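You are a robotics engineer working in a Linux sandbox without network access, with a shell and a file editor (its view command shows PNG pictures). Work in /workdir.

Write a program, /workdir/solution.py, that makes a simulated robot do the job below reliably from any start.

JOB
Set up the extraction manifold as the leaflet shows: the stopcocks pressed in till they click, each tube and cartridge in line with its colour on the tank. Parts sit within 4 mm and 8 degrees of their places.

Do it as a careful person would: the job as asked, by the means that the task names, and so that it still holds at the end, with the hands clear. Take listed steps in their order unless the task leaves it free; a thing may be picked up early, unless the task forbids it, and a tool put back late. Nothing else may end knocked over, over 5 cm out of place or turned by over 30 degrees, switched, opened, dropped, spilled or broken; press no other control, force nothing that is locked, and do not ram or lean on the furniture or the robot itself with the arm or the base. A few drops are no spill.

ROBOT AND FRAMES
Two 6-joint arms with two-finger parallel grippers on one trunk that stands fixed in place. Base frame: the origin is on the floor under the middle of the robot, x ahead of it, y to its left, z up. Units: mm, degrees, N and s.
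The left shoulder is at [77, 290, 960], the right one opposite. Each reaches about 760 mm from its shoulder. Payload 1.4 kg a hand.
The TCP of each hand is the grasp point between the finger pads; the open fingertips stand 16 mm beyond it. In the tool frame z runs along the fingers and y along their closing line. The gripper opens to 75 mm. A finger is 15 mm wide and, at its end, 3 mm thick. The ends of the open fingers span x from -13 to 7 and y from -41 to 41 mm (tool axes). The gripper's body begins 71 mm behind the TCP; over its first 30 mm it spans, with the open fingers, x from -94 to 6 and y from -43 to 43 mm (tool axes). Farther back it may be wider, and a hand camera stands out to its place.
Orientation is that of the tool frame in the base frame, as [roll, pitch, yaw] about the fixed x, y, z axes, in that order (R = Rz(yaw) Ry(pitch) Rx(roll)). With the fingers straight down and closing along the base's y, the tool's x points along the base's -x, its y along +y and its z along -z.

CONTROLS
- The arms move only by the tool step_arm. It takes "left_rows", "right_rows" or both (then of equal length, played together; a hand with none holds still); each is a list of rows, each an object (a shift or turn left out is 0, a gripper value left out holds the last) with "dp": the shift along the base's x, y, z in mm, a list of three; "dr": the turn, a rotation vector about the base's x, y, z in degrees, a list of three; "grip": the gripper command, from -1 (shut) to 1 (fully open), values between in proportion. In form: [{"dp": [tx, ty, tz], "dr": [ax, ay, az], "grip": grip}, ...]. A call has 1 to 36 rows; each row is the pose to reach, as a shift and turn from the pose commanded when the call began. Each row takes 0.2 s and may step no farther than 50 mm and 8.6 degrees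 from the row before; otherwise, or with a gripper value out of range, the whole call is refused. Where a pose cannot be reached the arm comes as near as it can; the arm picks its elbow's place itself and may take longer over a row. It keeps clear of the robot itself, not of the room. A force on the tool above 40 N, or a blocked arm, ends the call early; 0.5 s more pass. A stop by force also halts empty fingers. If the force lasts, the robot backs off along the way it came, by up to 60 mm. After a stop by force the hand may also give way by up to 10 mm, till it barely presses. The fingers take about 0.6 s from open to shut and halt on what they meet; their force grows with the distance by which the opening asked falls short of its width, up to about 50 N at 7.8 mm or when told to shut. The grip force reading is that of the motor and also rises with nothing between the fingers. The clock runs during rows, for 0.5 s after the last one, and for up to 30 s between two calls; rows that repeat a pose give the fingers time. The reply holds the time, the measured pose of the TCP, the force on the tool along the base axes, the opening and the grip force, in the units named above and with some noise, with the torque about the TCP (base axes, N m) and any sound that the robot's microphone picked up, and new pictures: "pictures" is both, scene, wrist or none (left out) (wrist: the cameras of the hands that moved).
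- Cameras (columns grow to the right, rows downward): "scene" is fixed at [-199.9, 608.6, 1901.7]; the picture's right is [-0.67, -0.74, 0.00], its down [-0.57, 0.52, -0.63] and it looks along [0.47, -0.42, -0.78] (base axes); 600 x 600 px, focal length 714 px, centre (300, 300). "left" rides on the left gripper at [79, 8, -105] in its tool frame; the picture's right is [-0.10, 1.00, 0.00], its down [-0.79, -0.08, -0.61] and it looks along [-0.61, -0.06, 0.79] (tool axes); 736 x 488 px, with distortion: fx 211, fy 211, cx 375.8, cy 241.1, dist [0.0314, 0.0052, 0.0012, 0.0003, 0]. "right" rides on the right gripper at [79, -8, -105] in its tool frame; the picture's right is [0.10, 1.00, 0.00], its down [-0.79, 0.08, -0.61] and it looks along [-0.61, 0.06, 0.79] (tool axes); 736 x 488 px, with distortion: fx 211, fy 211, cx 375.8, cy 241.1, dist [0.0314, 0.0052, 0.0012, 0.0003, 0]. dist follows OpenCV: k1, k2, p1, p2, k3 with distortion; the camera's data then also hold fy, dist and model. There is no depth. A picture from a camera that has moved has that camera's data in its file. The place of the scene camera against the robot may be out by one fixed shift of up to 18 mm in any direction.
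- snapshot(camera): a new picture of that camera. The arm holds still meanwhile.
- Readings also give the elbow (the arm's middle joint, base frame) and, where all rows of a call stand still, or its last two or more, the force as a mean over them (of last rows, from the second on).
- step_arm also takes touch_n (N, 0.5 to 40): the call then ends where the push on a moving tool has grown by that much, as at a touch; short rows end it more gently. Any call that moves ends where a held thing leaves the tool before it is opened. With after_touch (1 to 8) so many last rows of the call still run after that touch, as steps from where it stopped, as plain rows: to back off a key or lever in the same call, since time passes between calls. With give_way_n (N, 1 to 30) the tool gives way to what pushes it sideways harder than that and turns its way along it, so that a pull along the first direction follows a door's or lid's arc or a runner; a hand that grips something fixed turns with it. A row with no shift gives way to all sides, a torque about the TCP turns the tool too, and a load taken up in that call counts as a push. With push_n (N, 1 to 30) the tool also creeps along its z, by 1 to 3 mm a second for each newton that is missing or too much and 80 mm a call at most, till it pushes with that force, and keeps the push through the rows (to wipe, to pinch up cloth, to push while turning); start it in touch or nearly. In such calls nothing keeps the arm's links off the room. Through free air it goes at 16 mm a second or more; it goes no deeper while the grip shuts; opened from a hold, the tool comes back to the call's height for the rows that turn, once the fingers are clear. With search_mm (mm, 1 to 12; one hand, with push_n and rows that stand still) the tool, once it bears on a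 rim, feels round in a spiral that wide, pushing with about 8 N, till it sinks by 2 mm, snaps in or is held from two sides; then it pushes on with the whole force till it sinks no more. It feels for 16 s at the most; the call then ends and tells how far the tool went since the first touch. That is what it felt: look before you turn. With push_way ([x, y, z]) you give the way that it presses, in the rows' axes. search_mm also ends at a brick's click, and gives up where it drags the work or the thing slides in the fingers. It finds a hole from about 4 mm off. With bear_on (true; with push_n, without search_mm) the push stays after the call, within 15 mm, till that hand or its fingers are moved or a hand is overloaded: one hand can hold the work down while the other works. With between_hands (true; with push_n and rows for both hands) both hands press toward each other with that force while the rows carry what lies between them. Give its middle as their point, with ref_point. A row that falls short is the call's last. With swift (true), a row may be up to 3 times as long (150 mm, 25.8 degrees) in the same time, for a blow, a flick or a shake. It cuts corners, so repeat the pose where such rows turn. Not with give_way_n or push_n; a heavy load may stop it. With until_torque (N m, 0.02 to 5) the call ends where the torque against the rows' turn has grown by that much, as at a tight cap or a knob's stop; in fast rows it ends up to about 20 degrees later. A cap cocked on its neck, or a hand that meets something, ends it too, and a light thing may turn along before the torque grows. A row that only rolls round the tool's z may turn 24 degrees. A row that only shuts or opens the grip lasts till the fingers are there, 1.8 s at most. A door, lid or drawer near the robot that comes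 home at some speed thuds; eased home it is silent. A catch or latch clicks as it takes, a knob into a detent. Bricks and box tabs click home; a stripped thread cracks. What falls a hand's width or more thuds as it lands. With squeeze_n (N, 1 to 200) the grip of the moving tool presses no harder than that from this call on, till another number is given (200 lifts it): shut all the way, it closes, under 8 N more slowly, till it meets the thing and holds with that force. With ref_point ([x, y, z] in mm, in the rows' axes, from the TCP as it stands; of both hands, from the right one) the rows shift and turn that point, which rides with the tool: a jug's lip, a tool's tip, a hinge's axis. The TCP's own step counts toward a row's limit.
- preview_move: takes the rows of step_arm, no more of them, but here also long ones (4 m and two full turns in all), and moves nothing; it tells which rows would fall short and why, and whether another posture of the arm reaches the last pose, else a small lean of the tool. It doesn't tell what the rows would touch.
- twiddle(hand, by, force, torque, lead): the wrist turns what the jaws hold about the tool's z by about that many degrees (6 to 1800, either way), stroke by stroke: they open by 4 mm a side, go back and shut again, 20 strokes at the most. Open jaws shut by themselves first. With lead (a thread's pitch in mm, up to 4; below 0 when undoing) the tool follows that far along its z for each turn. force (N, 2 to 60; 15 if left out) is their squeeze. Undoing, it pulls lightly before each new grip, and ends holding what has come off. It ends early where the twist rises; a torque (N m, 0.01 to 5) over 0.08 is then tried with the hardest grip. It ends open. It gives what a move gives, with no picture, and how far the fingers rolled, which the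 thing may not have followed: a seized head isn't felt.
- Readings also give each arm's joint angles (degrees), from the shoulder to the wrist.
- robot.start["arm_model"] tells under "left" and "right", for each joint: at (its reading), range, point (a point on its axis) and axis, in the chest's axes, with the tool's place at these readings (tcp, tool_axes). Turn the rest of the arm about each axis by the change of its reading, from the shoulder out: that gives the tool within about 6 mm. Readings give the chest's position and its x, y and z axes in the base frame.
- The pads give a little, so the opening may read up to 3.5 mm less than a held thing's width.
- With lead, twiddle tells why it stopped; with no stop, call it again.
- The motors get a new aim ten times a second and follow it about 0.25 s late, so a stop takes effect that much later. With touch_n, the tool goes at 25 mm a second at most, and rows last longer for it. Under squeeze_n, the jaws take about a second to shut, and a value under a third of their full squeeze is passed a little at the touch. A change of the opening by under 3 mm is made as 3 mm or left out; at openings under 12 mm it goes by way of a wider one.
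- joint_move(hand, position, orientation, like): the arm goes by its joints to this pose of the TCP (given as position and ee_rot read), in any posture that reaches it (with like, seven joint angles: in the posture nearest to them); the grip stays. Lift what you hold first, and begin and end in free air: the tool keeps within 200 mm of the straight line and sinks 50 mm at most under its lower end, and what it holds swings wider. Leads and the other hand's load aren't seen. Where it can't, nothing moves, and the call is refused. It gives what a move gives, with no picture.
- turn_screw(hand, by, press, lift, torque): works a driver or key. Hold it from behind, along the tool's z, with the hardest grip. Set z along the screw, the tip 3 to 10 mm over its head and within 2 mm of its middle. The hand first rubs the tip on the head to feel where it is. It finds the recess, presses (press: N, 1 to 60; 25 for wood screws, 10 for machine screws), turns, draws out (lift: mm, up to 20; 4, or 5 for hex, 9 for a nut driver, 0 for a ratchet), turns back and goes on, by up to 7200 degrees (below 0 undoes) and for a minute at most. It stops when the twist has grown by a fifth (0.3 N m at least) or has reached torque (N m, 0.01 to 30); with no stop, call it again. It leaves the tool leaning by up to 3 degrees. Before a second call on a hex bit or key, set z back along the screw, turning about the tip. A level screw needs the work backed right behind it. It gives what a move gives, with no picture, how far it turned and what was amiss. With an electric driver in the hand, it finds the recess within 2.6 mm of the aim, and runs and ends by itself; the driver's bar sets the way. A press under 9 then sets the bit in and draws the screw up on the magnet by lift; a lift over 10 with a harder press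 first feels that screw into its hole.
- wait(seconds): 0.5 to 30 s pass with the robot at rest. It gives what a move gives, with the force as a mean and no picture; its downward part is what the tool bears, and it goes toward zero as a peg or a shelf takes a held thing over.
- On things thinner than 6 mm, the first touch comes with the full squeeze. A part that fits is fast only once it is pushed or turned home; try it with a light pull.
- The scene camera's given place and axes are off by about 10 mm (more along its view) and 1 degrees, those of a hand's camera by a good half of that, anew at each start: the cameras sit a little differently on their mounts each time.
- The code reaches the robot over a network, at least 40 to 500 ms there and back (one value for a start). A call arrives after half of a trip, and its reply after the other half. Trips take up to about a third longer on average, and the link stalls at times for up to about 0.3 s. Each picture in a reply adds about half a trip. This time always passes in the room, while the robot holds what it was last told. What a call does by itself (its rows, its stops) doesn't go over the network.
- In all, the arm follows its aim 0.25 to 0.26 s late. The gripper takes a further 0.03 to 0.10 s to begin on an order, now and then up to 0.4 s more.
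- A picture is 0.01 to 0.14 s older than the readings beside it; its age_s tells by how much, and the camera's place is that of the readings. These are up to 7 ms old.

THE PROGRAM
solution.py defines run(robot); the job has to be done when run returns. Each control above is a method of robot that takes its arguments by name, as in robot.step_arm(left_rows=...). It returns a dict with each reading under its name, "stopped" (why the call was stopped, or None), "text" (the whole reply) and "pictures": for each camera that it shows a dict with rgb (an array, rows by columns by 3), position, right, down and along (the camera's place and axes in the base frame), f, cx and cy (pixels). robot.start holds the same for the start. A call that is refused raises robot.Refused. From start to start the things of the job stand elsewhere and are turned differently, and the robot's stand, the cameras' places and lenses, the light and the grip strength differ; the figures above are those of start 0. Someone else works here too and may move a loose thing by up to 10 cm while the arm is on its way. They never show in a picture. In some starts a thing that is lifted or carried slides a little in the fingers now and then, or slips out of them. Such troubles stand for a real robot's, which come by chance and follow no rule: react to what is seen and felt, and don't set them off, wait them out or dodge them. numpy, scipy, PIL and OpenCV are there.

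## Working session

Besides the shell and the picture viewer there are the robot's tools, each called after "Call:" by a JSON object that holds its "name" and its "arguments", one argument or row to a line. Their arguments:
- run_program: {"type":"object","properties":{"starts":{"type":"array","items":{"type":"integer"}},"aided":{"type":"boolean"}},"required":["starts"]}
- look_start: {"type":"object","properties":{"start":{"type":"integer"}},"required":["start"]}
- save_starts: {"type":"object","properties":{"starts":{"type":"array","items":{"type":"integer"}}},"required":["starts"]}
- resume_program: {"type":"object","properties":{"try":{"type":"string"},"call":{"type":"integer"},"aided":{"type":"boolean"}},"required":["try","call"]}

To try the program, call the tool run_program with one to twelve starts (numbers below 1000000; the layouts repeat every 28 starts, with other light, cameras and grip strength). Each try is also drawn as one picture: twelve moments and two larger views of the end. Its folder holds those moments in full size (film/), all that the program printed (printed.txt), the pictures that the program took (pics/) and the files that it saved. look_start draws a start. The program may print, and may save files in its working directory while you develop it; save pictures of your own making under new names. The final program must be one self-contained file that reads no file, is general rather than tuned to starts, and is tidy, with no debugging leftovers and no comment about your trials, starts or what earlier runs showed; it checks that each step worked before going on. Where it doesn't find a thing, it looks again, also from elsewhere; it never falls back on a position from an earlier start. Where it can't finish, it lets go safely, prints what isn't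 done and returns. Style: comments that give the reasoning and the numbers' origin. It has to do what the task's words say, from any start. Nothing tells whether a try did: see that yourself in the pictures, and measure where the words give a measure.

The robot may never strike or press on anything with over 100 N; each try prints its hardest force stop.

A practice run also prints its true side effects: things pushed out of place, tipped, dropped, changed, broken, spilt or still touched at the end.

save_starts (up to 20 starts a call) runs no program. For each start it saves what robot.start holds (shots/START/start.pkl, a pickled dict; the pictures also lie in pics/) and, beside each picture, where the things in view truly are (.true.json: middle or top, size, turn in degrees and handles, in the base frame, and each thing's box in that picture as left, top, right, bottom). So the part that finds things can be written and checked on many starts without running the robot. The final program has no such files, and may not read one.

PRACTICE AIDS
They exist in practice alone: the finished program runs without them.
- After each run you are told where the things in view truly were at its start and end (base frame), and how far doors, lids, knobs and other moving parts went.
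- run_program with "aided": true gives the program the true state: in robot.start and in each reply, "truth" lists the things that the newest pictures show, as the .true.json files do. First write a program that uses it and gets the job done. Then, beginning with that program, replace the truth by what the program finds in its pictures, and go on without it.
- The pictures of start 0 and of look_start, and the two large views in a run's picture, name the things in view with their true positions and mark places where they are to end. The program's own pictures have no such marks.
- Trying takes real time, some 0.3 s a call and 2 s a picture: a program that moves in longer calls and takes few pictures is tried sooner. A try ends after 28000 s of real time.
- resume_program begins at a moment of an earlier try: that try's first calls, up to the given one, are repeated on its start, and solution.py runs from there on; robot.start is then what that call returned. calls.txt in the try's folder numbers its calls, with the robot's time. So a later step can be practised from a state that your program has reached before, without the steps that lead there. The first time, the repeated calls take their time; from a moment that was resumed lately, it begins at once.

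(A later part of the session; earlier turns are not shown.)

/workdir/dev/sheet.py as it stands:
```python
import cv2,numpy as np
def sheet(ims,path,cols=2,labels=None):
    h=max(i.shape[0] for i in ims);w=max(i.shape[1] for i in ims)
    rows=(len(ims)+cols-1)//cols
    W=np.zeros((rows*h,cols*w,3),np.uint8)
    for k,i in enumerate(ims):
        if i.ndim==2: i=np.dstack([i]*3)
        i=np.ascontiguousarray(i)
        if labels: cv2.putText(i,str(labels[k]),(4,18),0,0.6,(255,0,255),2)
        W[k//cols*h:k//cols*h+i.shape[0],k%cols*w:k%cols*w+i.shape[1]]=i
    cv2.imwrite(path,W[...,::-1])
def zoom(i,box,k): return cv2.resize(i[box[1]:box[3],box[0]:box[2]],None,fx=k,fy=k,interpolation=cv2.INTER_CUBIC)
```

```bash
cd /workdir; sed -n 331,612p src/f_job.py
```

```text
        spots = ranges[:, None] * unit(np.outer(sideways, X) - 0.35 * Y + Z)
        poses = hand_pose((0, 0, 0), hand.side * headings, tilts)
        poses[:, :3, 3] = place - np.einsum("nij,nj->ni", poses[:, :3, :3], apply(hand.lens, spots))
        cameras = poses @ hand.lens
        eyes = cameras[:, :3, 3]
        other_sight = unit((place - (seat.pose() @ grasp @ hand.other.lens)[:3, 3])[:2])
        costs = ranges / 60 + 3 * (unit((place - eyes)[:, :2]) @ other_sight) ** 2
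        for shape, T in standing + busy[-2:]:
            costs += 3 * shape.hides(apply(inverse(T), place), apply(inverse(T), eyes), np.zeros(len(eyes)))
        if seat.base is self.tank:
            # The glass does not show, so the labels have to: inside the picture, and from the front.
            labels = apply(inverse(cameras) @ self.tank.pose(), grid(PORTS, [LABEL_Y], [LABEL_Z]))
            facing = (unit(labels) * (inverse(cameras) @ self.tank.pose())[:, None, :3, 1]).sum(2)
            inside = (np.abs(labels[..., :2]) < labels[..., 2:] * (1.5, 0.95)).all(2)
            costs -= 8 * (inside * facing.clip(0, 0.7)).mean(1)
        # The hand keeps short of the leaflet behind the tank, above the tank's rim, and to its own side.
        x, y, z = poses[:, :3, 3].T
        free = (x < place[0] + 30) & (z > TABLE + TANK_RIM + 20) & (hand.side * (y - place[1]) > 50)
        free &= hand.slack(poses) > hand.SLACK
        obstacles = standing + busy + [(part.shape, T) for T in stations]
        costs[~free] = np.inf
        costs[free] += 30 - clearance(poses[free], hand.skin(hand.width), obstacles, 30)
        if free.any():
            hand.travel(poses[costs.argmin()])
        else:
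            self.park(hand)

    # ------------------------------------------------------------ handling a part

    def pick(self, hand, part, grasp):
        hand.travel(raised(part.pose() @ grasp, 38), hand.opening(part, part.span(grasp), part.pose() @ grasp))
        self.look([hand], part)
        if part.seat.port is not None and part.colour() != self.tank.colour(part.seat.port):
            part.seat = None
            raise Setback(f"seen from near, the {part.name} is {COLOUR_NAMES[part.colour()]}, unlike its label")
        hand.settle(raised(part.pose() @ grasp, 30), 1.5)
        # Beside a fallen part there is little room, so there the hand feels its way.
        hand.go(raised(part.pose() @ grasp, 1), 6, **({"touch_n": 12} if part.fallen() else {}))
        self.look([hand])
        hand.settle(part.pose() @ grasp, 0.8)
        # Under 8 N the fingers close slowly, so they meet the part without a jolt to what it stands in.
        hand.grip(0, squeeze_n=6)
        hand.grip(0, squeeze_n=part.squeeze)
        # The pads give by about 1 mm, and a cartridge's barrel is 4 mm thinner than its rim.
        if not 0.6 * part.girth < hand.width < part.girth + 2:
            hand.let_go(part)
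            part.lose()
            raise Setback(f"the fingers have missed the {part.name}")
        base, T = part.parent, part.pose()
        if base is not part.seat.base or part.small and not part.home.base:
            part.home = Seat(base, inverse(base.pose()) @ T, part.home.entry) if base else Seat(None, T, 10)
        part.jolt()
        part.pass_to(hand, T)
        hand.held = self.world.last_gripped = part
        self.look([hand])

    def carry(self, hand, seat):
        part = hand.held
        hand.load = part.mass
        hand.go(raised(hand.pose(), part.lift), 6)
        self.look([hand])
        grasp = inverse(part.pose()) @ hand.pose()
        # Near its shoulder the elbow may not fold far enough, unless the fingers point more steeply on the way.
        for lean in (0, 15, 30):
            way = self.detour(part, seat) @ grasp @ pose(degrees=lean * Y)
            if all((hand.slack(between(start, end, 30)) > hand.SLACK).all() for start, end in zip(way, way[1:])):
                for goal in way:
                    hand.travel(goal, descend=False)
                break
        hand.travel(raised(seat.pose(), seat.entry + 15) @ grasp)

    def lower(self, hand, T, entry, end, aside=(0, 0)):
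        """Lowers the held part to that height over T, steering it as it goes, unless it comes to bear first.

        Till it has entered, it is aimed aside by so many mm."""
        part, lag, height = hand.held, 0, np.inf
        # A joint that sticks makes up for it at the next step; a lag that lasts is a push, of some 3 N at 6 mm.
        while lag < (6 if height < entry + 3 else 10):
            step = difference(T, part.pose())
            height = -step[2]
            if height < end + 0.7:
                break
            if height > entry - 6:
                step[:2] += aside
            # Short steps where it enters and where it lands: each one also takes out some of the miss sideways.
            stride = min(2.5 if height > entry - 5 else np.clip(height - end - 4, 2.5, 12), height - end + 0.3)
            hand.nudge(part.pose(), np.r_[0.7 * step[:2], -stride, 0.4 * step[3:]])
            lag = max(0, 0.85 * lag + part.pose()[2, 3] - T[2, 3] - height + stride)
        if lag > 3:
            hand.send([np.r_[(lag - 2) * Z, 0, 0, 0]] * 3)
            part.slacken(3)

    def gauge(self, hand, seat):
        """Where the held part is against a seat that it may just have touched."""
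        if seat.base:
            seat.base.jolt()
        self.look([hand, hand.other])
        return difference(hand.held.pose(), seat.pose())

    def insert(self, hand, seat, fall, height):
        """Lines the held part up at that height over a seat and lowers it. Returns whether it has gone in.

        Where it lands on the rim, it goes up and aims anew."""
        part = hand.held
        for attempt in range(6):
            for _ in range(5):
                self.look([hand, hand.other])
                step = difference(raised(seat.pose(), height), part.pose())
                if norm(step[:2]) < 1.5 and abs(step[2]) < 3 and norm(step[3:]) < 1.5:
                    break
                hand.nudge(part.pose(), step)
            # Later attempts feel round in a spiral, in case the pictures mislead the same way each time. It widens to
            # 2 mm for a tip and to 6 mm for the rack or the lid, half as much again as what takes them forgives.
            aside = apply(pose(degrees=137 * attempt * Z), max(attempt - 1, 0) * (0.5 if part.small else 1.5) * X)
            self.lower(hand, seat.pose(), seat.entry, fall + 3, aside[:2])
            miss = self.gauge(hand, seat)
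            # A tip has but 0.35 mm of play. Its hole's funnel guides it in once the push outdoes the joints' friction.
            if 5.5 <= miss[2] < seat.entry + 2 < 12 and norm(miss[:2]) < 3.2:
                hand.press(10)
                part.slacken(3)
                miss = self.gauge(hand, seat)
            # A tip that is as low as that, and over the hole, is in it. Beside the hole it would be 4 mm off or more.
            if miss[2] < fall + 5.5 and norm(miss[:2]) < 3.2 and norm(miss[3:]) < 6:
                self.lower(hand, seat.pose(), seat.entry, fall + 0.8)
                return True
            height = seat.entry + 8
            hand.go(raised(hand.pose(), height - miss[2]), 5)
        return False

    def release(self, hand, seat):
        part = hand.held
        hand.held, hand.load = None, 0
        part.put(seat.base, seat.local, [2 * part.play, 2 * part.play, 1, 0.5, 0.5, 1 if part.clicked else part.twist])
        part.jolt()
        hand.let_go(part)

    def set_down(self, hand, seat):
        """Lowers the held part as it is to a seat's level, or till it bears, and lets go."""
        T = hand.held.pose()
        self.lower(hand, raised(T, seat.pose()[2, 3] - T[2, 3]), 0, 0.8)
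        self.release(hand, seat)

    def put_back(self, hand):
        """Takes the held part back to where it was. Should that fail, it is set down on whatever is under it."""
        part, home = hand.held, hand.held.home
        try:
            self.park(hand.other)
            self.carry(hand, home)
            if part.small:
                self.watch(hand.other, part, inverse(part.pose()) @ hand.pose(), home)
            self.insert(hand, home, 0, home.entry + 8)
        finally:
            if hand.held:
                self.set_down(hand, home)

    # ------------------------------------------------------------ the steps

    def candidates(self, parts, seat):
        """The part that is meant for a seat, or else the free ones that are most like the port's label."""
        free = [part for part in parts if not part.seat]
        if free and seat.port is not None:
            colour = self.tank.colour(seat.port)
            likest = max(free, key=lambda part: unit(part.votes[0])[colour])
            free = [part for part in free if part.colour() == colour] or [likest]
        return [part for part in parts if part.seat is seat] or free

    def misfit(self, part):
        """How a part misses its seat, if it does. A fifth of the job's limits is left for the pictures' errors."""
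        if not part.found or not part.seat or part.parent is not part.seat.base:
            return "is not in its place"
        miss = difference(part.pose(), part.seat.pose())
        if norm(miss[:3]) > 3.2 or norm(miss[3:]) > 6.4:
            return f"sits {norm(miss[:3]):.1f} mm and {norm(miss[3:]):.1f} degrees off"

    def flaw(self, part):
        return self.misfit(part) or ("has not clicked" if part in self.stopcocks and not part.clicked else None)

    def set_in(self, parts, seat):
        """One try at a step, from whatever state the last one has left."""
        self.find_lost()
        parts = self.candidates(parts, seat)
        part, hand = parts[0], parts[0].carrier()
        # What has clicked in can be neither shifted nor turned.
        if not self.flaw(part) or part.clicked and not hand:
            return
        if hand:
            grasp = inverse(part.pose()) @ hand.pose()
        else:
            part, hand, grasp = self.plan(parts, seat)
        goal, inside = part.goal, part.sits_in(part.goal)
        # The idle hand comes to watch as soon as the busy one is out of its way, and not while their arms might cross.
        astray = part.small and part.parent not in self.boards
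        crossing = not inside and (astray or hand.side * part.pose()[1, 3] < -100)
        if inside:
            self.watch(hand.other, part, grasp, goal)
        elif crossing:
            self.park(hand.other)
        if not hand.held:
            self.pick(hand, part, grasp)
        if not goal.base:
            self.carry(hand, goal)
            self.set_down(hand, goal)
            part.lose()
            raise Setback(f"the {part.name} had to be laid elsewhere first")
        if crossing:
            self.carry(hand, goal)
            self.watch(hand.other, part, grasp, goal)
        elif not inside:
            self.watch(hand.other, part, grasp, goal)
            self.carry(hand, goal)
        # What only sits askew need not come out of its hole to be set right.
        if not part.clicked and not self.insert(hand, goal, part.fall, part.fall + 4 if inside else goal.entry + 8):
            self.put_back(hand)
            raise Setback(f"the {part.name} does not go in")
        if part in self.stopcocks and goal is seat and not part.clicked:
            hand.press(36)
        self.release(hand, goal)
        self.look([hand, hand.other], part)
        if self.flaw(part):
            raise Setback(f"the {part.name} {self.flaw(part)}")

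    def inspect(self):
        """Looks once more at all that stands on the tank."""
        self.park(self.right)
        self.find(self.left, [self.lid] + self.stopcocks + self.cartridges, self.tank.pose()[:2, 3] - 40 * X[:2])

    def persist(self, action, *arguments):
        for tries_left in reversed(range(10)):
            try:
                return action(*arguments)
            except Setback as setback:
                print("Setback:", setback)
                if not tries_left:
                    raise

    def assemble(self):
        """The leaflet's steps. Each row is filled from its far end, so that no hand reaches over what stands."""
        self.persist(self.survey)
        self.persist(self.find_lost)
        # The pictures tell only where things are against each other, so the tank's place and heading set the frame.
        self.world.belief.pin(self.tank.slot.start + np.array([0, 1, 5]))
        # Next to the tank's end walls the fingers have no room at full depth; there a tube slides the last bit.
        lower = [([self.rack], Seat(self.tank, pose(TANK_FLOOR * Z), TANK_RIM - TANK_FLOOR, None, (0, 3)))]
        for port in reversed(range(len(PORTS))):
            hole = pose((PORTS[port], 0, RACK_FLOOR))
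            lower.append((self.tubes, Seat(self.rack, hole, RACK_TOP - RACK_FLOOR, port, (0, 6, 12, 20, 30))))
        upper = [([self.lid], Seat(self.tank, pose(LID_SEAT * Z), LID_UNDERSIDE))]
        upper += [(self.stopcocks, Seat(self.lid, pose((x, 0, PORT_TOP - COCK_TIP)), COCK_TIP)) for x in PORTS]
        # Work on a base may shift it, so the rack is checked again under its tubes, and all on top at the end.
        for step in lower + lower + upper:
            self.persist(self.set_in, *step)
        for port, stopcock in enumerate(sorted(self.stopcocks, key=lambda part: part.seat.local[0, 3])):
            upper.append((self.cartridges, Seat(stopcock, pose((COCK_TOP - CARTRIDGE_TIP) * Z), CARTRIDGE_TIP, port)))
            self.persist(self.set_in, *upper[-1])
        # Mending one thing may upset another, so the last word is a look that finds nothing amiss.
        for _ in range(4):
            self.persist(self.inspect)
            if not any(map(self.flaw, [self.lid] + self.stopcocks + self.cartridges)):
                break
            for step in upper:
                self.persist(self.set_in, *step)

    def finish(self, hand):
        if hand.held:
            self.put_back(hand)
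        self.park(hand)

    def report(self):
        for parts in ([self.rack], self.tubes, [self.lid], self.stopcocks, self.cartridges):
            flaws = [flaw for flaw in map(self.flaw, parts) if flaw]
            for flaw in dict.fromkeys(flaws):
                print(f"Not done: {parts[0].name} {flaw} ({flaws.count(flaw)} of {len(parts)})")


def run(robot):
    job = Job(robot)
    for action in (job.assemble, lambda: job.persist(job.finish, job.right), lambda: job.persist(job.finish, job.left)):
        try:
            action()
        except (Setback, robot.Refused) as trouble:
            print("Given up:", trouble)
    job.report()
```

```bash
cd /workdir; cat src/e_hand.py; sed -n 224,330p src/d_world.py
```

```text
# ---------------------------------------------------------------- moving the hands

def hand_pose(position, heading, tilt):
    """The tool with its fingers leaning from straight down by tilt toward heading, and closing level."""
    return pose(position, np.multiply.outer(heading, Z)) @ pose(degrees=np.multiply.outer(180 - np.array(tilt), Y))


def between(start, end, spacing):
    """Poses along the straight way from start to end, at most that many mm, or a quarter as many degrees, apart."""
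    step = difference(end, start)
    count = int(max(norm(step[:3]), 4 * norm(step[3:])) / spacing) + 1
    return moved(start, np.outer(np.arange(1, count + 1) / count, step))


class Hand(Arm):
    """An arm that moves its true tool, as the filter knows it, and keeps off the things that are known."""

    # A straight elbow has to swing far for a millimetre, which jerks the hand. This slack keeps it bent by 28 degrees.
    SLACK = 16

    def __init__(self, robot, world, name):
        super().__init__(world.belief, name, robot.start)
        self.robot, self.world = robot, world
        self.side = 1 if name == "left" else -1
        self.other, self.calibrated = None, False
        self.fingers = Thing(world, "fingers", finger_shape(self.width))
        self.gripper = Thing(world, "gripper", gripper_shape())
        for part in (self.fingers, self.gripper):
            part.parent, part.found = self, True
        self.finger_skin, self.gripper_skin = finger_shape(0.02).skin(4), self.gripper.shape.skin(14)

    def send(self, steps, width=None, **options):
        grip = {} if width is None else {"grip": float(np.clip(2 * width / OPEN - 1, -1, 1))}
        rows = [{"dp": step[:3].tolist(), "dr": step[3:].tolist(), **grip} for step in np.array(steps, float)]
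        reply = self.robot.step_arm(**{self.name + "_rows": rows}, **options)
        for hand in (self, self.other):
            hand.read(reply)
        self.fingers.shape = finger_shape(self.width)
        part = self.held
        if part and self.width < part.girth / 2:
            self.held, self.load = None, 0
            part.lose()
            raise Setback(f"the {part.name} has slipped out of the fingers")
        # A sound is told with the next reply, which may be to a call of the other hand.
        if self.world.last_gripped and any(sound in str(reply.get("heard")) for sound in ("snap", "click")):
            self.world.last_gripped.clicked = True
        return reply

    def move(self, steps, **options):
        """Plays rows in free air. Returns whether the robot has held the arm back for the other one's sake.

        It keeps the forearms farther apart than the hands are planned to be. The other hand then draws aside."""
        reply, other = self.send(steps, **options), self.other
        if reply["stopped"]:
            raise Setback(f"the {self.name} hand has met something on its way")
        crowded = "would meet the other arm" in reply["text"] and not other.held
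        if crowded:
            other.send(np.outer((0.5, 1), np.r_[30 * other.side * Y - 20 * other.reading[:3, 2], 0, 0, 0]))
        return crowded

    def grip(self, width, **options):
        return self.send(np.zeros((2, 6)), width, **options)

    def steps_to(self, goals):
        """The rows that lead to these true poses. They count from the reading, so the arm's present sag is kept."""
        readings = inverse(self.error(self.solve(goals)[0])) @ moved(goals, -self.belief.mean[self.rest])
        return difference(readings, self.reading)

    def eased(self, goal):
        """The goal, or if that would stretch the arm too far, the goal leant back about the held part's foot."""
        foot = pose((inverse(self.pose()) @ self.held.pose())[:3, 3]) if self.held else np.eye(4)
        axis = unit(np.cross(goal[:3, 3] - self.points[0], Z))
        for _ in range(3):
            lack = self.SLACK - self.slack(goal[None])[0]
            # The wrist is some 260 mm from the foot, so a degree gains 4.5 mm.
            if 0.5 < lack < np.inf:
                goal = moved(goal @ foot, np.r_[0, 0, 0, axis * lack / 4.5]) @ inverse(foot)
        return goal

    def go(self, goal, pace=25, **options):
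        """Straight to a pose, at that many mm a row."""
        goal = self.eased(goal)
        for _ in range(8):
            way = between(self.pose(), goal, pace)
            if not self.move(self.steps_to(way[:36]), **options) and len(way) <= 36:
                return

    def nudge(self, T, step):
        """Shifts and turns the pose T, which rides with the tool. Two more rows let the joints stop creeping."""
        start = self.pose()
        steps = self.steps_to(between(start, self.eased(moved(T, step) @ inverse(T) @ start), 5)[:34])
        self.move(np.vstack([steps, steps[-1], steps[-1]]))
        # In free air the joints' friction reads as up to 15 N.
        if norm(self.force) > 22:
            self.send(np.outer(np.arange(1, 6), 4 * np.r_[unit(self.force), 0, 0, 0]))
            raise Setback(f"the {self.name} hand pushes on something")

    def settle(self, goal, within):
        """The joints stick and slip by about 1 mm, so this repeats small moves till one of them ends near enough."""
        force = self.force
        for _ in range(6):
            step = difference(self.eased(goal), self.pose())
            # The joints' friction changes the force's reading by some 5 N. A change of 12 N is a push on something.
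            if (norm(step[:2]) < within and abs(step[2]) < 1 + within and norm(step[3:]) < 0.5 + within / 2
                    or norm(self.force - force) > 12):
                return
            self.nudge(self.pose(), 0.7 * step)

    def press(self, most):
        """Pushes straight down, harder and harder till the held part clicks in or that force is reached, and eases off.

        The wrist is twenty times as soft as the elbow, so a hand that is just sent lower pushes along its slant and
        tips the tank. Instead each joint is aimed off by what its share of an upright force takes."""
        angles, (tool, points, axes) = self.angles, self.links(self.angles[None])
        give = np.degrees(np.cross(axes[0], tool[0, :3, 3] - points[0]) / 1000 / self.STIFFNESS[:, None])
        offsets, demand = [np.zeros(6)], np.zeros(3)
        for force in np.arange(0, most, 2.0):
            demand += 2 * Z + (0.2, 0.2, 0.4) * (force * Z - self.force)
            offset = difference(self.links((angles - give @ demand)[None])[0][0], tool[0])
            # With its aim 140 mm or 30 degrees away the arm counts as blocked, and at 40 N it stops.
            share = max(norm(offset[:3]) / 130, norm(offset[3:]) / 28, 1)
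            step = difference(moved(tool[0], offset / share), moved(tool[0], offsets[-1]))
            reply = self.send(np.outer([1 / 3, 2 / 3, 1, 1, 1], step))
            if reply["stopped"]:
                return
            # An aim that the arm has not taken up must not be undone.
            if "out of reach" in reply["text"]:
                break
            offsets.append(offset / share)
            if self.held.clicked or share > 1 or norm(self.force) > 34:
                break
        self.send(difference(moved(tool[0], offsets[::-1] + offsets[:1]), moved(tool[0], offsets[-1])))

    def skin(self, width):
        apart = np.sign(self.finger_skin[:, 1:2]) * width / 2 * Y
        return np.vstack([self.finger_skin + apart, self.gripper_skin])

    def travel(self, goal, width=None, descend=True):
        """Straight, or else up, across and down: the lowest way on which hand and load pass everything by 15 mm."""
        here, obstacles = self.pose(), self.world.obstacles(self)
        points = self.skin(max(self.width, width or 0))
        if self.held:
            points = np.vstack([points, apply(inverse(here) @ self.held.pose(), self.held.shape.skin(12))])
        for level in min(here[2, 3], goal[2, 3]) + np.arange(0, 400, 12):
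            up, over = (self.eased(raised(T, max(level - T[2, 3], 0))) for T in (here, goal))
            way = np.concatenate([up[None], between(up, over, 15)])
            room = clearance(way, points, obstacles, 15)
            # Where an end of it lies between things, the way may narrow toward that end, down to 6 mm.
            needs = [max(room[end] - 1, 6) + 0.25 * norm(way[:, :3, 3] - way[end, :3, 3], axis=1) for end in (0, -1)]
            if (room >= np.minimum(np.minimum(*needs), 15)).all():
                break
        else:
            raise Setback(f"the {self.name} hand finds no free way")
        for leg, grip in ((up, None), (over, width), (goal if descend else over, None)):
            if norm(difference(leg, self.pose())) > 5 or grip:
                self.go(leg, width=grip)

    def opening(self, part, span, T):
        """The opening that leaves the fingers most room at T, toward that span of the part and toward all else."""
        obstacles = self.world.obstacles(self, part)
        return span + 2 * max((3.5, 5, 6.5, 8), key=lambda gap: (
            clearance(T[None], self.skin(span + 2 * gap), obstacles, gap)[0] + gap / 4))

    def let_go(self, part):
        """Opens the fingers and draws them 40 mm back along themselves.

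        That way is as free as the grasp was. Going up, they might catch under a cartridge's rim."""
        self.grip(self.opening(part, part.girth, self.pose()))
        self.go(self.pose() @ pose(-40 * Z), 6)

    def picture(self):
        self.last = self.world.see(self, self.send(np.zeros((1, 6)), pictures="wrist")["pictures"][self.name])
        return self.last

    def look(self, *sought):
        """Takes a picture, searches it for the sought things, and learns from all that it shows.

        Returns for each thing in view the share of its outline that is borne out."""
        picture, world = self.picture(), self.world
        found = [thing for thing in sought if world.seek(self, picture, thing)]
        shares = world.absorb(self, picture, skip=[member for thing in found for member in world.family(thing)])
        # The small parts show few edges; their colour in its place proves as much.
        for part, shown in world.read_marks(self, picture).items():
            shares[part] = max(shares.get(part, 0), int(shown))
        return shares | dict.fromkeys(found, 1)

    def calibrate(self):
        """Finds the camera's true mount from the outline of the open fingers. Returns whether it has."""
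        picture, prior = self.picture(), self.belief.mean
        for shift in grid((0, -6, 6), (0, -6, 6)):
            self.belief.mean = prior.copy()
            self.belief.mean[self.mount][:2] += shift
            cov, tally = self.world.fit(self, picture, [self.fingers], prior, 10)
            due, agree = tally[self.fingers]
            if agree > 0.85 * due:
                self.belief.cov, self.calibrated = cov, True
                return True
        self.belief.mean = prior
        return False


    """Fits the things' outlines to the pictures, and thereby the arms' errors too."""

    def __init__(self):
        self.belief, self.things = Belief(), []
        self.last_gripped = None
        self.random = np.random.default_rng(0)

    def obstacles(self, *but):
        """Shape and pose of all that is known, but for these things and the things of these hands."""
        return [(thing.shape, thing.pose()) for thing in self.things
                if thing.known() and thing not in but and thing.carrier() not in but]

    def hidden(self, eye, points, owners):
        """Which points, each on the thing with that index, cannot be seen from the eye."""
        hidden = np.zeros(len(points), bool)
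        for index, thing in enumerate(self.things):
            if thing.known():
                back = inverse(thing.pose())
                hidden |= thing.shape.hides(apply(back, eye), apply(back, points), np.where(owners == index, -0.3, 0.5))
        return hidden

    def outlines(self, camera, picture, things):
        """For the edge points that the camera should see: owner, place, pixel, normal, tone, and how many pixels
        each moves along its normal per mm."""
        eye, back = camera[:3, 3], inverse(camera)
        rows = [np.zeros((0, 11))]
        for thing in things:
            T = thing.pose()
            own = thing.shape.outline(apply(inverse(T), eye))
            rows.append(np.column_stack([apply(T, own[:, :3]), own[:, 3:6] @ T[:3, :3].T, own[:, 6:9] @ T[:3, :3].T,
                                         own[:, 9], np.full(len(own), self.things.index(thing))]))
        rows = np.vstack(rows)
        seen = apply(back, rows[:, :3])
        # Beyond 480 mm the parts are too few pixels wide to tell one edge from the next.
        rows = rows[(seen[:, 2] > 30) & (norm(seen, axis=1) < 480) & picture.shows(picture.pixels(seen))]
        rows = rows[~self.hidden(eye, rows[:, :3], rows[:, 10])]
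        places = rows[:, :3]
        pixels = picture.pixels(apply(back, places))
        slopes = np.stack([(picture.pixels(apply(back, places + 0.1 * axis)) - pixels) / 0.1 for axis in (X, Y, Z)], 2)
        normals = unit(np.einsum("nij,nj->ni", slopes, rows[:, 3:6]))[:, ::-1] * (1, -1)
        normals *= np.sign(np.einsum("ni,nij,nj->n", normals, slopes, rows[:, 6:9]))[:, None]
        tones, owners = rows[:, 9:].T.astype(int)
        return owners, places, pixels, normals, tones, np.einsum("ni,nij->nj", normals, slopes)

    def fit(self, arm, picture, things, prior, widest):
        """One update of the filter, iterated from the present mean with a narrowing search for each edge.

        Returns the new covariance and, for each thing, how many edge points were due and how many agree."""
        belief = self.belief
        information = inverse(belief.cov)
        for narrowing in (1, 0.8, 0.55, 0.35, 0.2, 0.1, 0.1):
            camera, camera_rate = arm.camera()
            owners, places, pixels, normals, tones, slopes = self.outlines(camera, picture, things)
            total, pull, tally = information.copy(), information @ (prior - belief.mean), {}
            for index in np.unique(owners):
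                thing, own = self.things[index], owners == index
                rate = np.vstack([thing.place()[1] - camera_rate, np.eye(len(prior))[arm.bloom]])
                rows = np.column_stack([slopes[own], np.cross(places[own], slopes[own]), np.ones(own.sum())])
                doubt = np.sqrt(((rows @ (rate @ belief.cov @ rate.T)) * rows).sum(1))
                spread = np.hypot(np.minimum(1.3 * doubt, widest) * narrowing, 0.8)
                offsets, rows[:, 6] = picture.find_edges(pixels[own], normals[own], tones[own], spread)
                misses = np.nan_to_num(offsets - rows[:, 6] * belief.mean[arm.bloom], nan=1e3)
                noise = np.hypot(0.5 * spread, 0.2 * norm(slopes[own], axis=1))
                # A thing's edge points share their errors: together they count as 30 at the most.
                weights = min(1, 30 / own.sum()) / (1 + (misses / noise) ** 2 / 2) ** 2 / noise ** 2
                total += rate.T @ (rows.T * weights @ rows) @ rate
                pull += rate.T @ (rows.T @ (weights * misses))
                telling = (tones[own] == VIVID) | (not thing.small)
                tally[thing] = (telling.sum(), (np.abs(misses) < 2 * noise)[telling].sum())
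            belief.mean = belief.mean + np.linalg.solve(total, pull)
        cov = inverse(total)
        return (cov + cov.T) / 2, tally

    def doubt(self, arm, thing):
        """The shift and turn of a thing against a camera, per unit of each unknown, and their covariance."""
        T, rate = thing.place()
        rate = np.linalg.solve(twists(T[:3, 3], np.eye(3)), rate - arm.camera()[1])
        return rate, rate @ self.belief.cov @ rate.T

    def best_step(self, arm, picture, things, slot, steps, usual=np.inf):
        """Tries out steps of a slot's unknowns that are too long for the fit, which would catch on the wrong edges.

        Returns the one that suits the picture best, the less so the more it exceeds the usual length, and whether
        it does so far better than staying."""
        camera, camera_rate = arm.camera()
        _, places, pixels, normals, tones, slopes = self.outlines(camera, picture, things)
        if len(places) < 15:
            return np.zeros(6), False
        rows = np.column_stack([slopes, np.cross(places, slopes)]) @ (things[0].place()[1] - camera_rate)[:, slot]
        steps = np.vstack([np.zeros(6), steps])
        shifts = steps @ rows.T
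        support = picture.support(pixels, normals, tones, shifts)
        lengths = norm(steps, axis=1)
        best = (support - 0.1 * lengths - (lengths / usual) ** 2).argmax()
        # What is within a pixel, the fit finds by itself.
        return steps[best], support[best] > 1.2 * support[(shifts ** 2).mean(1) < 1].max() + 4

    def absorb(self, arm, picture, skip):
        """Learns from all standing things whose outlines can be foreseen. Returns the share of each that agrees."""
        belief, eye, shares = self.belief, arm.camera()[0][:3, 3], {}
        things = [thing for thing in self.things if thing.known() and not thing.carrier() and thing not in skip and
                  np.sqrt(np.trace(self.doubt(arm, thing)[1][:3, :3])) < 0.04 * norm(thing.pose()[:3, 3] - eye)]
        # After a long move the arm is some 2 mm, and up to 6 mm, from where it is thought to be.
        shifts = grid(*[np.arange(-6, 7.0)] * 3, [0], [0], [0])
        step, called_for = self.best_step(arm, picture, things, arm.rest, shifts, 2)
        if called_for:
            belief.mean[arm.rest] += step
```

```bash
cd /workdir/runs/031_start12; ls | head -20; ls | wc -l; grep -n -E '^[0-9]* \* |!!|EXTRA|JUMP' log.txt | sed -n 1,200p | cut -c1-220 | tail -70
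```

```text
calls.pkl
calls.txt
film
film.png
log.txt
pics
printed.txt
s0002.pkl
s0003.pkl
s0005.pkl
s0007.pkl
s0009.pkl
s0012.pkl
s0013.pkl
s0015.pkl
s0017.pkl
s0019.pkl
s0022.pkl
s0025.pkl
s0028.pkl
592
703:524 * lower stopcock 3.0 [ 0.7  0.9  5.6  0.3 -0.3  0.1] [-1.2 -0.5 -0.9]
713:532 * press feel 10.1 [-1.2 -2.1  0.1]
719:536 * lower stopcock 0.8 [-0.1 -0.3  0.9 -0.3  0.1 -0.3] [-2.5 -1.5  1.7]
722:538 * release lid [-1.6 -1.3 -0.8 -0.2 -0.2  0.1] rack [-0.6 -0.5 -0.4 -0.2 -0.4  0.1] real 1924 cpu 279
725:540 !! Setback: the stopcock sits 1.3 mm and 59.9 degrees off
726:540 * plan stopcock 16 left (90, 45) seat fall 0 room [6.5 7. ] slack [61.9 60.5]
738:550 * pick stopcock 11.5 [-0.4  0.5  1.5  0.3  0.  -0.3]
744:554 * watch right [ 583.9 -118.5  973.7] (16, 35)
770:574 * lower stopcock 3.0 [-0.1  0.   3.6 -0.1  0.2 -0.1] [ 2.1 -1.3  0.9]
776:578 * lower stopcock 0.8 [ 0.5 -0.3  1.3 -0.1 -0.1  0. ] [ 0.1 -0.3  2.1]
787:589     step l 5 [-7.8  3.7 -5.3] [ 0.8  2.1 -0.2]  -> [552.7, 41.9, 894.0] F [4.6, -2.9, 21.0] w 11.3 56.9 ('EXTRA', {'heard': 'snap'})
789:590 * press True 21.0 [-2.1  1.5  0.6]
792:592 * release lid [-1.9 -1.3 -0.8 -0.2 -0.2  0. ] rack [-0.7 -0.6 -0.4 -0.2 -0.3  0.1] real 2114 cpu 290
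795:594 !! RECOVERED stopcock
796:594 * plan stopcock 17 right (120, 40) seat fall 0 room [6.5 6.9] slack [343.2  39.7]
807:603 * pick stopcock 11.1 [-0.1 -0.3 -2.2 -0.1  0.4 -0.6]
810:605 * watch left [566.  173.  964.2] (-14, 50)
817:610 * dropped stopcock 17 [ 325.5 -152.7  778.1]
819:611 !! Setback: the stopcock has slipped out of the fingers
822:614 * search r stopcock False [ 366.8 -241.3  751.8] -93.7
825:616 * search r stopcock False [ 366.8 -241.3  751.8] -93.7
828:618 * search r stopcock False [ 366.7 -241.3  751.8] -93.7
830:618 * best 3 (array([ 315.1, -170.8,  745.7]), [-0.07, 1.0, -0.0], [0.89, 0.07, 0.45])
832:620 * search r stopcock True [ 316.5 -171.7  745.6] -180.0
836:622 * plan stopcock 17 right (-170, 60) ('turned', -50) fall 0 room [-0.9  8. ] slack [128.  115.7]
848:633   JUMP held stopcock [(19, 13)] [ 0.7 -0.7  0.2  6.   0.2  4. ]
849:633 * pick stopcock 10.7 [-0.9 -0.6  0.4  0.2 -7.8 -0.5]
857:639 * watch left [504.3 159.7 971.4] (14, 35)
871:650 * lower stopcock 3.0 [ 0.7  0.1  2.2  0.2 -0.4 -0.1] [-2.6 -1.5  0.4]
876:653 * lower stopcock 0.8 [ 0.1  0.   1.2  0.4 -0.4 -0.2] [-3.4 -1.2 -0.2]
879:655 * release lid [-1.2 -0.7 -0.8 -0.2 -0.2  0. ] rack [-0.8 -0.6 -0.3 -0.2 -0.3  0.1] real 2304 cpu 316
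882:657 !! Setback: the stopcock sits 1.4 mm and 51.3 degrees off
883:657 * plan stopcock 17 right (140, 50) seat fall 0 room [8. 7.] slack [58.7 73.7]
899:671 * pick stopcock 11.3 [-0.2 -0.2 -0.4  0.   0.5  2. ]
902:673   JUMP held stopcock [(18, 11)] [ 0.1 -0.  -0.4 -5.8  0.2 -4.3]
905:675 * watch left [504.6 160.7 971.1] (13, 35)
921:688 * lower stopcock 3.0 [-0.5 -0.4  1.2  0.2 -0.1 -0. ] [0.4 0.4 1.6]
926:691 * lower stopcock 0.8 [-0.3  0.5  1.3 -0.   0.1  0. ] [-1.1 -0.8  1.8]
940:705     step r 5 [-8.  -5.  -6.1] [-1.3  2.  -0.1]  -> [551.3, 10.7, 894.6] F [1.1, 0.6, 25.1] w 11.3 56.7 ('EXTRA', {'heard': 'snap'})
942:706 * press True 25.1 [-6.9 -6.8 -3. ]
945:708 * release lid [-0.8  0.2 -0.9 -0.2 -0.3  0. ] rack [-0.7 -0.6 -0.3 -0.2 -0.3  0. ] real 2476 cpu 327
948:710 !! Setback: the stopcock is not where it should be
951:713 * search l stopcock False [560.1  10.8 875.2] -89.7
952:713 * search l stopcock False [560.   11.  876.6] -140.8
955:715 * search l stopcock False [560.1  10.8 875.2] -89.7
956:715 * search l stopcock False [560.   11.1 876.6] -140.9
960:718 * search r stopcock False [560.1  10.9 875.2] -89.7
961:718 * search r stopcock False [560.   11.1 876.5] -140.9
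964:720 * search r stopcock False [559.9  10.9 875.2] -89.7
965:720 * search r stopcock False [559.9  11.2 876.6] -140.9
967:720 !! Setback: the stopcock is not found
970:723 * search l stopcock False [560.   10.9 875.2] -89.7
971:723 * search l stopcock False [559.9  11.2 876.6] -140.9
974:725 * search l stopcock False [560.   10.9 875.2] -89.7
975:725 * search l stopcock False [559.9  11.2 876.6] -140.9
979:728 * search r stopcock False [560.   10.9 875.2] -89.7
980:728 * search r stopcock False [559.9  11.2 876.6] -140.9
983:730 * search r stopcock False [559.9  10.9 875.2] -89.7
984:730 * search r stopcock False [559.9  11.2 876.6] -140.9
986:730 !! Setback: the stopcock is not found
989:733 * search l stopcock False [559.9  11.  875.2] -89.7
990:733 * search l stopcock False [559.9  11.2 876.6] -140.9
993:735 * search l stopcock False [559.9  10.9 875.3] -89.7
994:735 * search l stopcock False [559.9  11.2 876.6] -140.9
998:738 * search r stopcock False [559.9  11.  875.3] -89.7
999:738 * search r stopcock False [559.9  11.2 876.6] -140.9
1002:740 * search r stopcock False [560.   11.  875.3] -89.7
1003:740 * search r stopcock False [559.9  11.2 876.6] -140.9
1005:740 !! Setback: the stopcock is not found
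1006:740 !! FAILED stopcock the stopcock is not found
```

```bash
cd /workdir; cat dev/debug.py dev/ex14.py; cat dev/vv.py
```

```text
# ======== development hooks
import pickle, time, os, traceback, builtins
np.set_printoptions(precision=1, suppress=True, linewidth=200)
_LOG = open("log.txt", "w"); _N = [0]; _T0 = time.time()
def _p(*w):
    builtins.print(_N[0], *[np.round(x, 1) if isinstance(x, (float, np.floating)) else x for x in w], file=_LOG, flush=True)
def print(*w):
    builtins.print(_N[0], *w); _p("!!", *w)
class _Robot:
    def __init__(s, r): s.r = r; s.start = r.start; s.Refused = r.Refused; s.truth = None; s.calls = []
    def __getattr__(s, n):
        def call(**k):
            rep = getattr(s.r, n)(**k); _N[0] += 1
            if rep.get("truth"): s.truth = rep["truth"]
            extra = {a: b for a, b in rep.items() if not a.startswith(("left_", "right_", "chest", "left joints", "right joints", "stops so", "stopped in")) and a not in ("text", "pictures", "truth", "time_s", "taken") and b}
            if "pictures" not in k or extra:
                h = "left" if "left_rows" in k else "right"; rows = k.get(h + "_rows", [{"dp": [0], "dr": [0]}])
                _p("   ", n[:4], h[0], len(rows), np.array(rows[-1]["dp"]), np.array(rows[-1]["dr"]), {a: b for a, b in k.items() if "rows" not in a} or "", "->", rep[h + "_position"], "F", rep[h + "_force"], "w", rep[h + "_width"], rep[h + "_finger_force"], ("EXTRA", extra) if extra else "")
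            s.calls.append((n, k, {a: b for a, b in rep.items() if a != "pictures"}))
            return rep
        return call
def _draw(W, arm, pic, k=2):
    im = cv2.resize((pic.rgb * 0.9).clip(0, 255).astype(np.uint8), None, fx=k, fy=k, interpolation=cv2.INTER_CUBIC)
    for p in W.outlines(arm.camera()[0], pic, [t for t in W.things if t.known()])[2]:
        cv2.circle(im, tuple(int(round(a)) for a in (p + .5) * k - .5), 1, (255, 0, 255), -1)
    return im[::-1, ::-1, ::-1]
_PLAIN = (int, float, bool, str, np.ndarray, np.floating, np.integer, np.bool_, tuple, type(None))
def _state(W):
    ix = lambda p: None if p is None else W.things.index(p) if isinstance(p, Thing) else p.name
    return dict(mean=W.belief.mean.copy(), cov=W.belief.cov[np.triu_indices(len(W.belief.cov))],
                things=[(ix(t.parent), {k: (v.copy() if isinstance(v, np.ndarray) else v) for k, v in vars(t).items() if k in ("local", "found", "votes", "lying", "clicked", "fall")}) for t in W.things],
                seats=[{k: (ix(getattr(t, k).base), getattr(t, k).local, getattr(t, k).entry) for k in ("home", "seat", "goal") if getattr(t, k, None)} for t in W.things],
                where=[[(ix(p), l, s) for p, l, s in t.whereabouts] for t in W.things],
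                arms={t.parent.name: {k: getattr(t.parent, k, None) for k in ("reading", "angles", "width", "load", "greys", "lens", "calibrated", "force")} for t in W.things if t.name == "fingers"})
_picture = Hand.picture
def _picture2(self):
    pic = _picture(self)
    if DEBUG_STATE: st = _state(self.world); st["arm"] = self.name; pickle.dump(st, open("s%04d.pkl" % _N[0], "wb"))
    self._before = self.pose(); self._pic = pic; self._n = _N[0]
    return pic
Hand.picture = _picture2
_look = Hand.look
def _look2(self, *a, **k):
    held = self.other.held or self.held
    h0 = held and inverse(held.parent.pose()) @ held.pose()
    raw = {}; absorb = self.world.absorb
    self.world.absorb = lambda *a, **k: (raw.update(absorb(*a, **k)), dict(raw))[1]
    try: shares = _look(self, *a, **k); pic = self._pic
    finally: del self.world.absorb
    by = {}
    for t, v in raw.items(): by.setdefault(t.name[:5] + ("B" if "board" in t.name else "") + ("*" if t is held else ""), []).append(v)
    _p("  look", self.name[0], "jump", difference(self.pose(), self._before)[:3], " ".join("%s %.2f" % (n, np.median(v)) for n, v in by.items()))
    if DEBUG_PICS: cv2.imwrite("v%04d.jpg" % _N[0], _draw(self.world, self, pic), [cv2.IMWRITE_JPEG_QUALITY, 75])
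    return shares
Hand.look = _look2
def _wrap(cls, name, tell):
    f = getattr(cls, name)
    def g(self, *a, **k):
        r = f(self, *a, **k); _p("*", name, *tell(self, r, *a)); return r
    setattr(cls, name, g)
def _ht(T): return int(round(heading_of(T[:3, 2]))), int(round(np.degrees(np.arccos(-T[2, 2]))))
def _room(job, r, part, seat):
    ob = job.world.obstacles(part, *job.hands); sk = r[0].skin(part.girth + 6)
    return clearance(np.array([part.pose() @ r[1], raised(seat.pose() @ r[1], part.fall)]), sk, ob, 8)
_follow = World.follow
def _follow2(self, part, arms):
    g = pose(part.height * Z); T0 = inverse(part.parent.pose()) @ part.pose() @ g; n = []; fit = self.fit
    self.fit = lambda *a: (n.append(fit(*a)), n[-1])[1]
    try: _follow(self, part, arms)
    finally: del self.fit
    d = difference(inverse(part.parent.pose()) @ part.pose() @ g, T0)
    _p("  JUMP held" if norm(d[:3]) > 2 or norm(d[3:]) > 2.5 else "  follow", part.name, [tuple(int(v) for v in t.get(part, (0, 0))) for _, t in n[:len(arms)]], d)
    if DEBUG_PICS:
        for arm in arms: cv2.imwrite("v%04d.jpg" % arm._n, _draw(self, arm, arm.last), [cv2.IMWRITE_JPEG_QUALITY, 75])
World.follow = _follow2
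_wrap(World, "search", lambda s, r, arm, pic, t, *a: (arm.name[0], t.name, r, t.pose()[:3, 3], heading_of(t.pose()[:3, 0])))
_wrap(Job, "plan", lambda s, r, parts, seat: (r[0].name, s.world.things.index(r[0]), r[1].name, _ht(r[2]), "seat" if r[0].goal is seat else ("turned", int(turn_of(inverse(seat.local) @ r[0].goal.local)[2])) if r[0].goal.base else ("lay", r[0].goal.local[:3, 3], int(heading_of(r[0].goal.local[:3, 2]))), "fall", r[0].fall, "room", _room(s, r[1:], r[0], r[0].goal), "slack", r[1].slack(np.array([r[0].pose() @ r[2], raised(r[0].goal.pose() @ r[2], seat.entry + 10)]))))
_wrap(Hunt, "best", lambda s, r: (len(s.views), r is not None and (r[:3, 3], r[:3, 2].round(2).tolist(), r[:3, 1].round(2).tolist())))
_wrap(Job, "watch", lambda s, r, hand, *a: (hand.name, hand.pose()[:3, 3], _ht(hand.pose())))
_wrap(Job, "pick", lambda s, r, hand, part, grasp: (part.name, hand.width, difference(part.pose() @ grasp, hand.pose())))
_wrap(Job, "lower", lambda s, r, hand, T, entry, end, *a: (hand.held.name, float(end), difference(hand.held.pose(), T), hand.force))
_wrap(Hand, "press", lambda s, r, most: (s.held.clicked if most > 20 else "feel", max(c[2][s.name + "_force"][2] for c in s.robot.calls[-4:]), s.force))
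def _off(s, part): return difference(part.pose(), part.seat.pose()) if part.seat and part.parent is part.seat.base else ""
_wrap(Job, "release", lambda s, r, hand, seat: ("lid", _off(s, s.lid), "rack", _off(s, s.rack), "real %.0f cpu %.0f" % (time.time() - _T0, time.process_time())))
_wrap(Job, "report", lambda s, r: ["\n     %s %s %s" % (p.name, p.pose()[:3, 3], _off(s, p)) for p in s.world.things if isinstance(p, Part)])
DEBUG_PICS = DEBUG_STATE = True
_run = run
def run(robot):
    r = _Robot(robot)
    try: _run(r)
    except Exception: _p(traceback.format_exc()); builtins.print(traceback.format_exc()[-400:])
    finally:
        pickle.dump(({k: v for k, v in robot.start.items()}, r.calls), open("calls.pkl", "wb")); builtins.print("real %.0f" % (time.time() - _T0))


_DROP = [None]
_send = Hand.send
def _send2(self, steps, width=None, **options):
    part = self.held
    if _DROP[0] is None or not part or not part.small or options: return _send(self, steps, width, **options)
    steps = np.array(steps, float); run = np.cumsum(norm(np.diff(np.vstack([np.zeros(3), steps[:, :3]]), axis=0), axis=1))
    if run[-1] < _DROP[0]:
        _DROP[0] -= run[-1]; return _send(self, steps, width)
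    steps = steps[:np.searchsorted(run, _DROP[0]) + 2]; _DROP[0] = None; self.held = None
    rows = [{"dp": s[:3].tolist(), "dr": s[3:].tolist(), "grip": -1 if k < len(steps) - 2 else 2 * (part.girth + 10) / 75 - 1} for k, s in enumerate(steps)]
    self.robot.step_arm(**{self.name + "_rows": rows}); self.grip(part.girth + 10); self.held = part
    _p("* dropped", part.name, self.world.things.index(part), part.pose()[:3, 3])
    self.grip(0)
Hand.send = _send2
def _persist(self, action, *arguments):
    seen = []
    while True:
        try: return action(*arguments)
        except Setback as setback:
            print("Setback:", setback); seen.append(str(setback))
            if seen.count(str(setback)) > 2 or len(seen) > 9: raise
Job.persist = _persist
def _run(robot):
    job = Job(robot); job.persist(job.survey)
    rng = np.random.default_rng(int(abs(job.tank.pose()[1, 3]) * 1000)); port = int(rng.integers(6)); x = PORTS[port]
    def step(parts, seat, drop):
        _DROP[0] = rng.uniform(70, 280) if drop else None
        try: job.persist(job.set_in, parts, seat); drop and print("RECOVERED", parts[0].name); return True
        except Setback as s:
            print("FAILED", parts[0].name, s)
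            for hand in job.hands:
                try: job.finish(hand)
                except Setback as s: print("finish", s)
            for p in parts:
                if p.seat is seat:
                    if not p.found: p.put(None, pose((500, 0, 0)), [.1] * 6); p.found = True
                    p.seat = Seat(None, np.eye(4), 1); p.clicked = True
    job.persist(job.find_lost); job.world.belief.pin(job.tank.slot.start + np.array([0, 1, 5]))
    step([job.rack], Seat(job.tank, pose(TANK_FLOOR * Z), TANK_RIM - TANK_FLOOR, None, (0, 3)), False)
    for port in sorted(rng.choice(6, 2, replace=False))[::-1]:
        step(job.tubes, Seat(job.rack, pose((PORTS[port], 0, RACK_FLOOR)), RACK_TOP - RACK_FLOOR, int(port), (0, 6, 12, 20, 30)), True)
    step([job.lid], Seat(job.tank, pose(LID_SEAT * Z), LID_UNDERSIDE), False)
    done = []
    for port in sorted(rng.choice(6, 3, replace=False)):
        seat = Seat(job.lid, pose((PORTS[port], 0, PORT_TOP - COCK_TIP)), COCK_TIP)
        if step(job.stopcocks, seat, True): done += [(int(port), p) for p in job.stopcocks if p.seat is seat]
    for port, p in done[:2]: step(job.cartridges, Seat(p, pose((COCK_TOP - CARTRIDGE_TIP) * Z), CARTRIDGE_TIP, port), True)
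    for hand in job.hands: job.finish(hand)
_print = print
def print(*w):
    (_p if w[0] == "Setback:" else _print)(*(("!!",) if w[0] == "Setback:" else ()), *w)
"""vv.py box scale run:n ... overlays from several runs"""
import sys,cv2,numpy as np
from sheet import sheet
b=[int(x) for x in sys.argv[1].split(',')];k=float(sys.argv[2]);ns=sys.argv[3:]
ims=[cv2.resize(cv2.imread('/workdir/runs/%s/v%04d.jpg'%(a.split(':')[0],int(a.split(':')[1])))[2*b[1]:2*b[3],2*b[0]:2*b[2],::-1],None,fx=k/2,fy=k/2,interpolation=cv2.INTER_AREA if k<2 else cv2.INTER_CUBIC) for a in ns]
sheet(ims,'/workdir/tmp/s0.png',max(1,min(len(ims),int(1500//ims[0].shape[1]))),labels=[a[4:] for a in ns])
```

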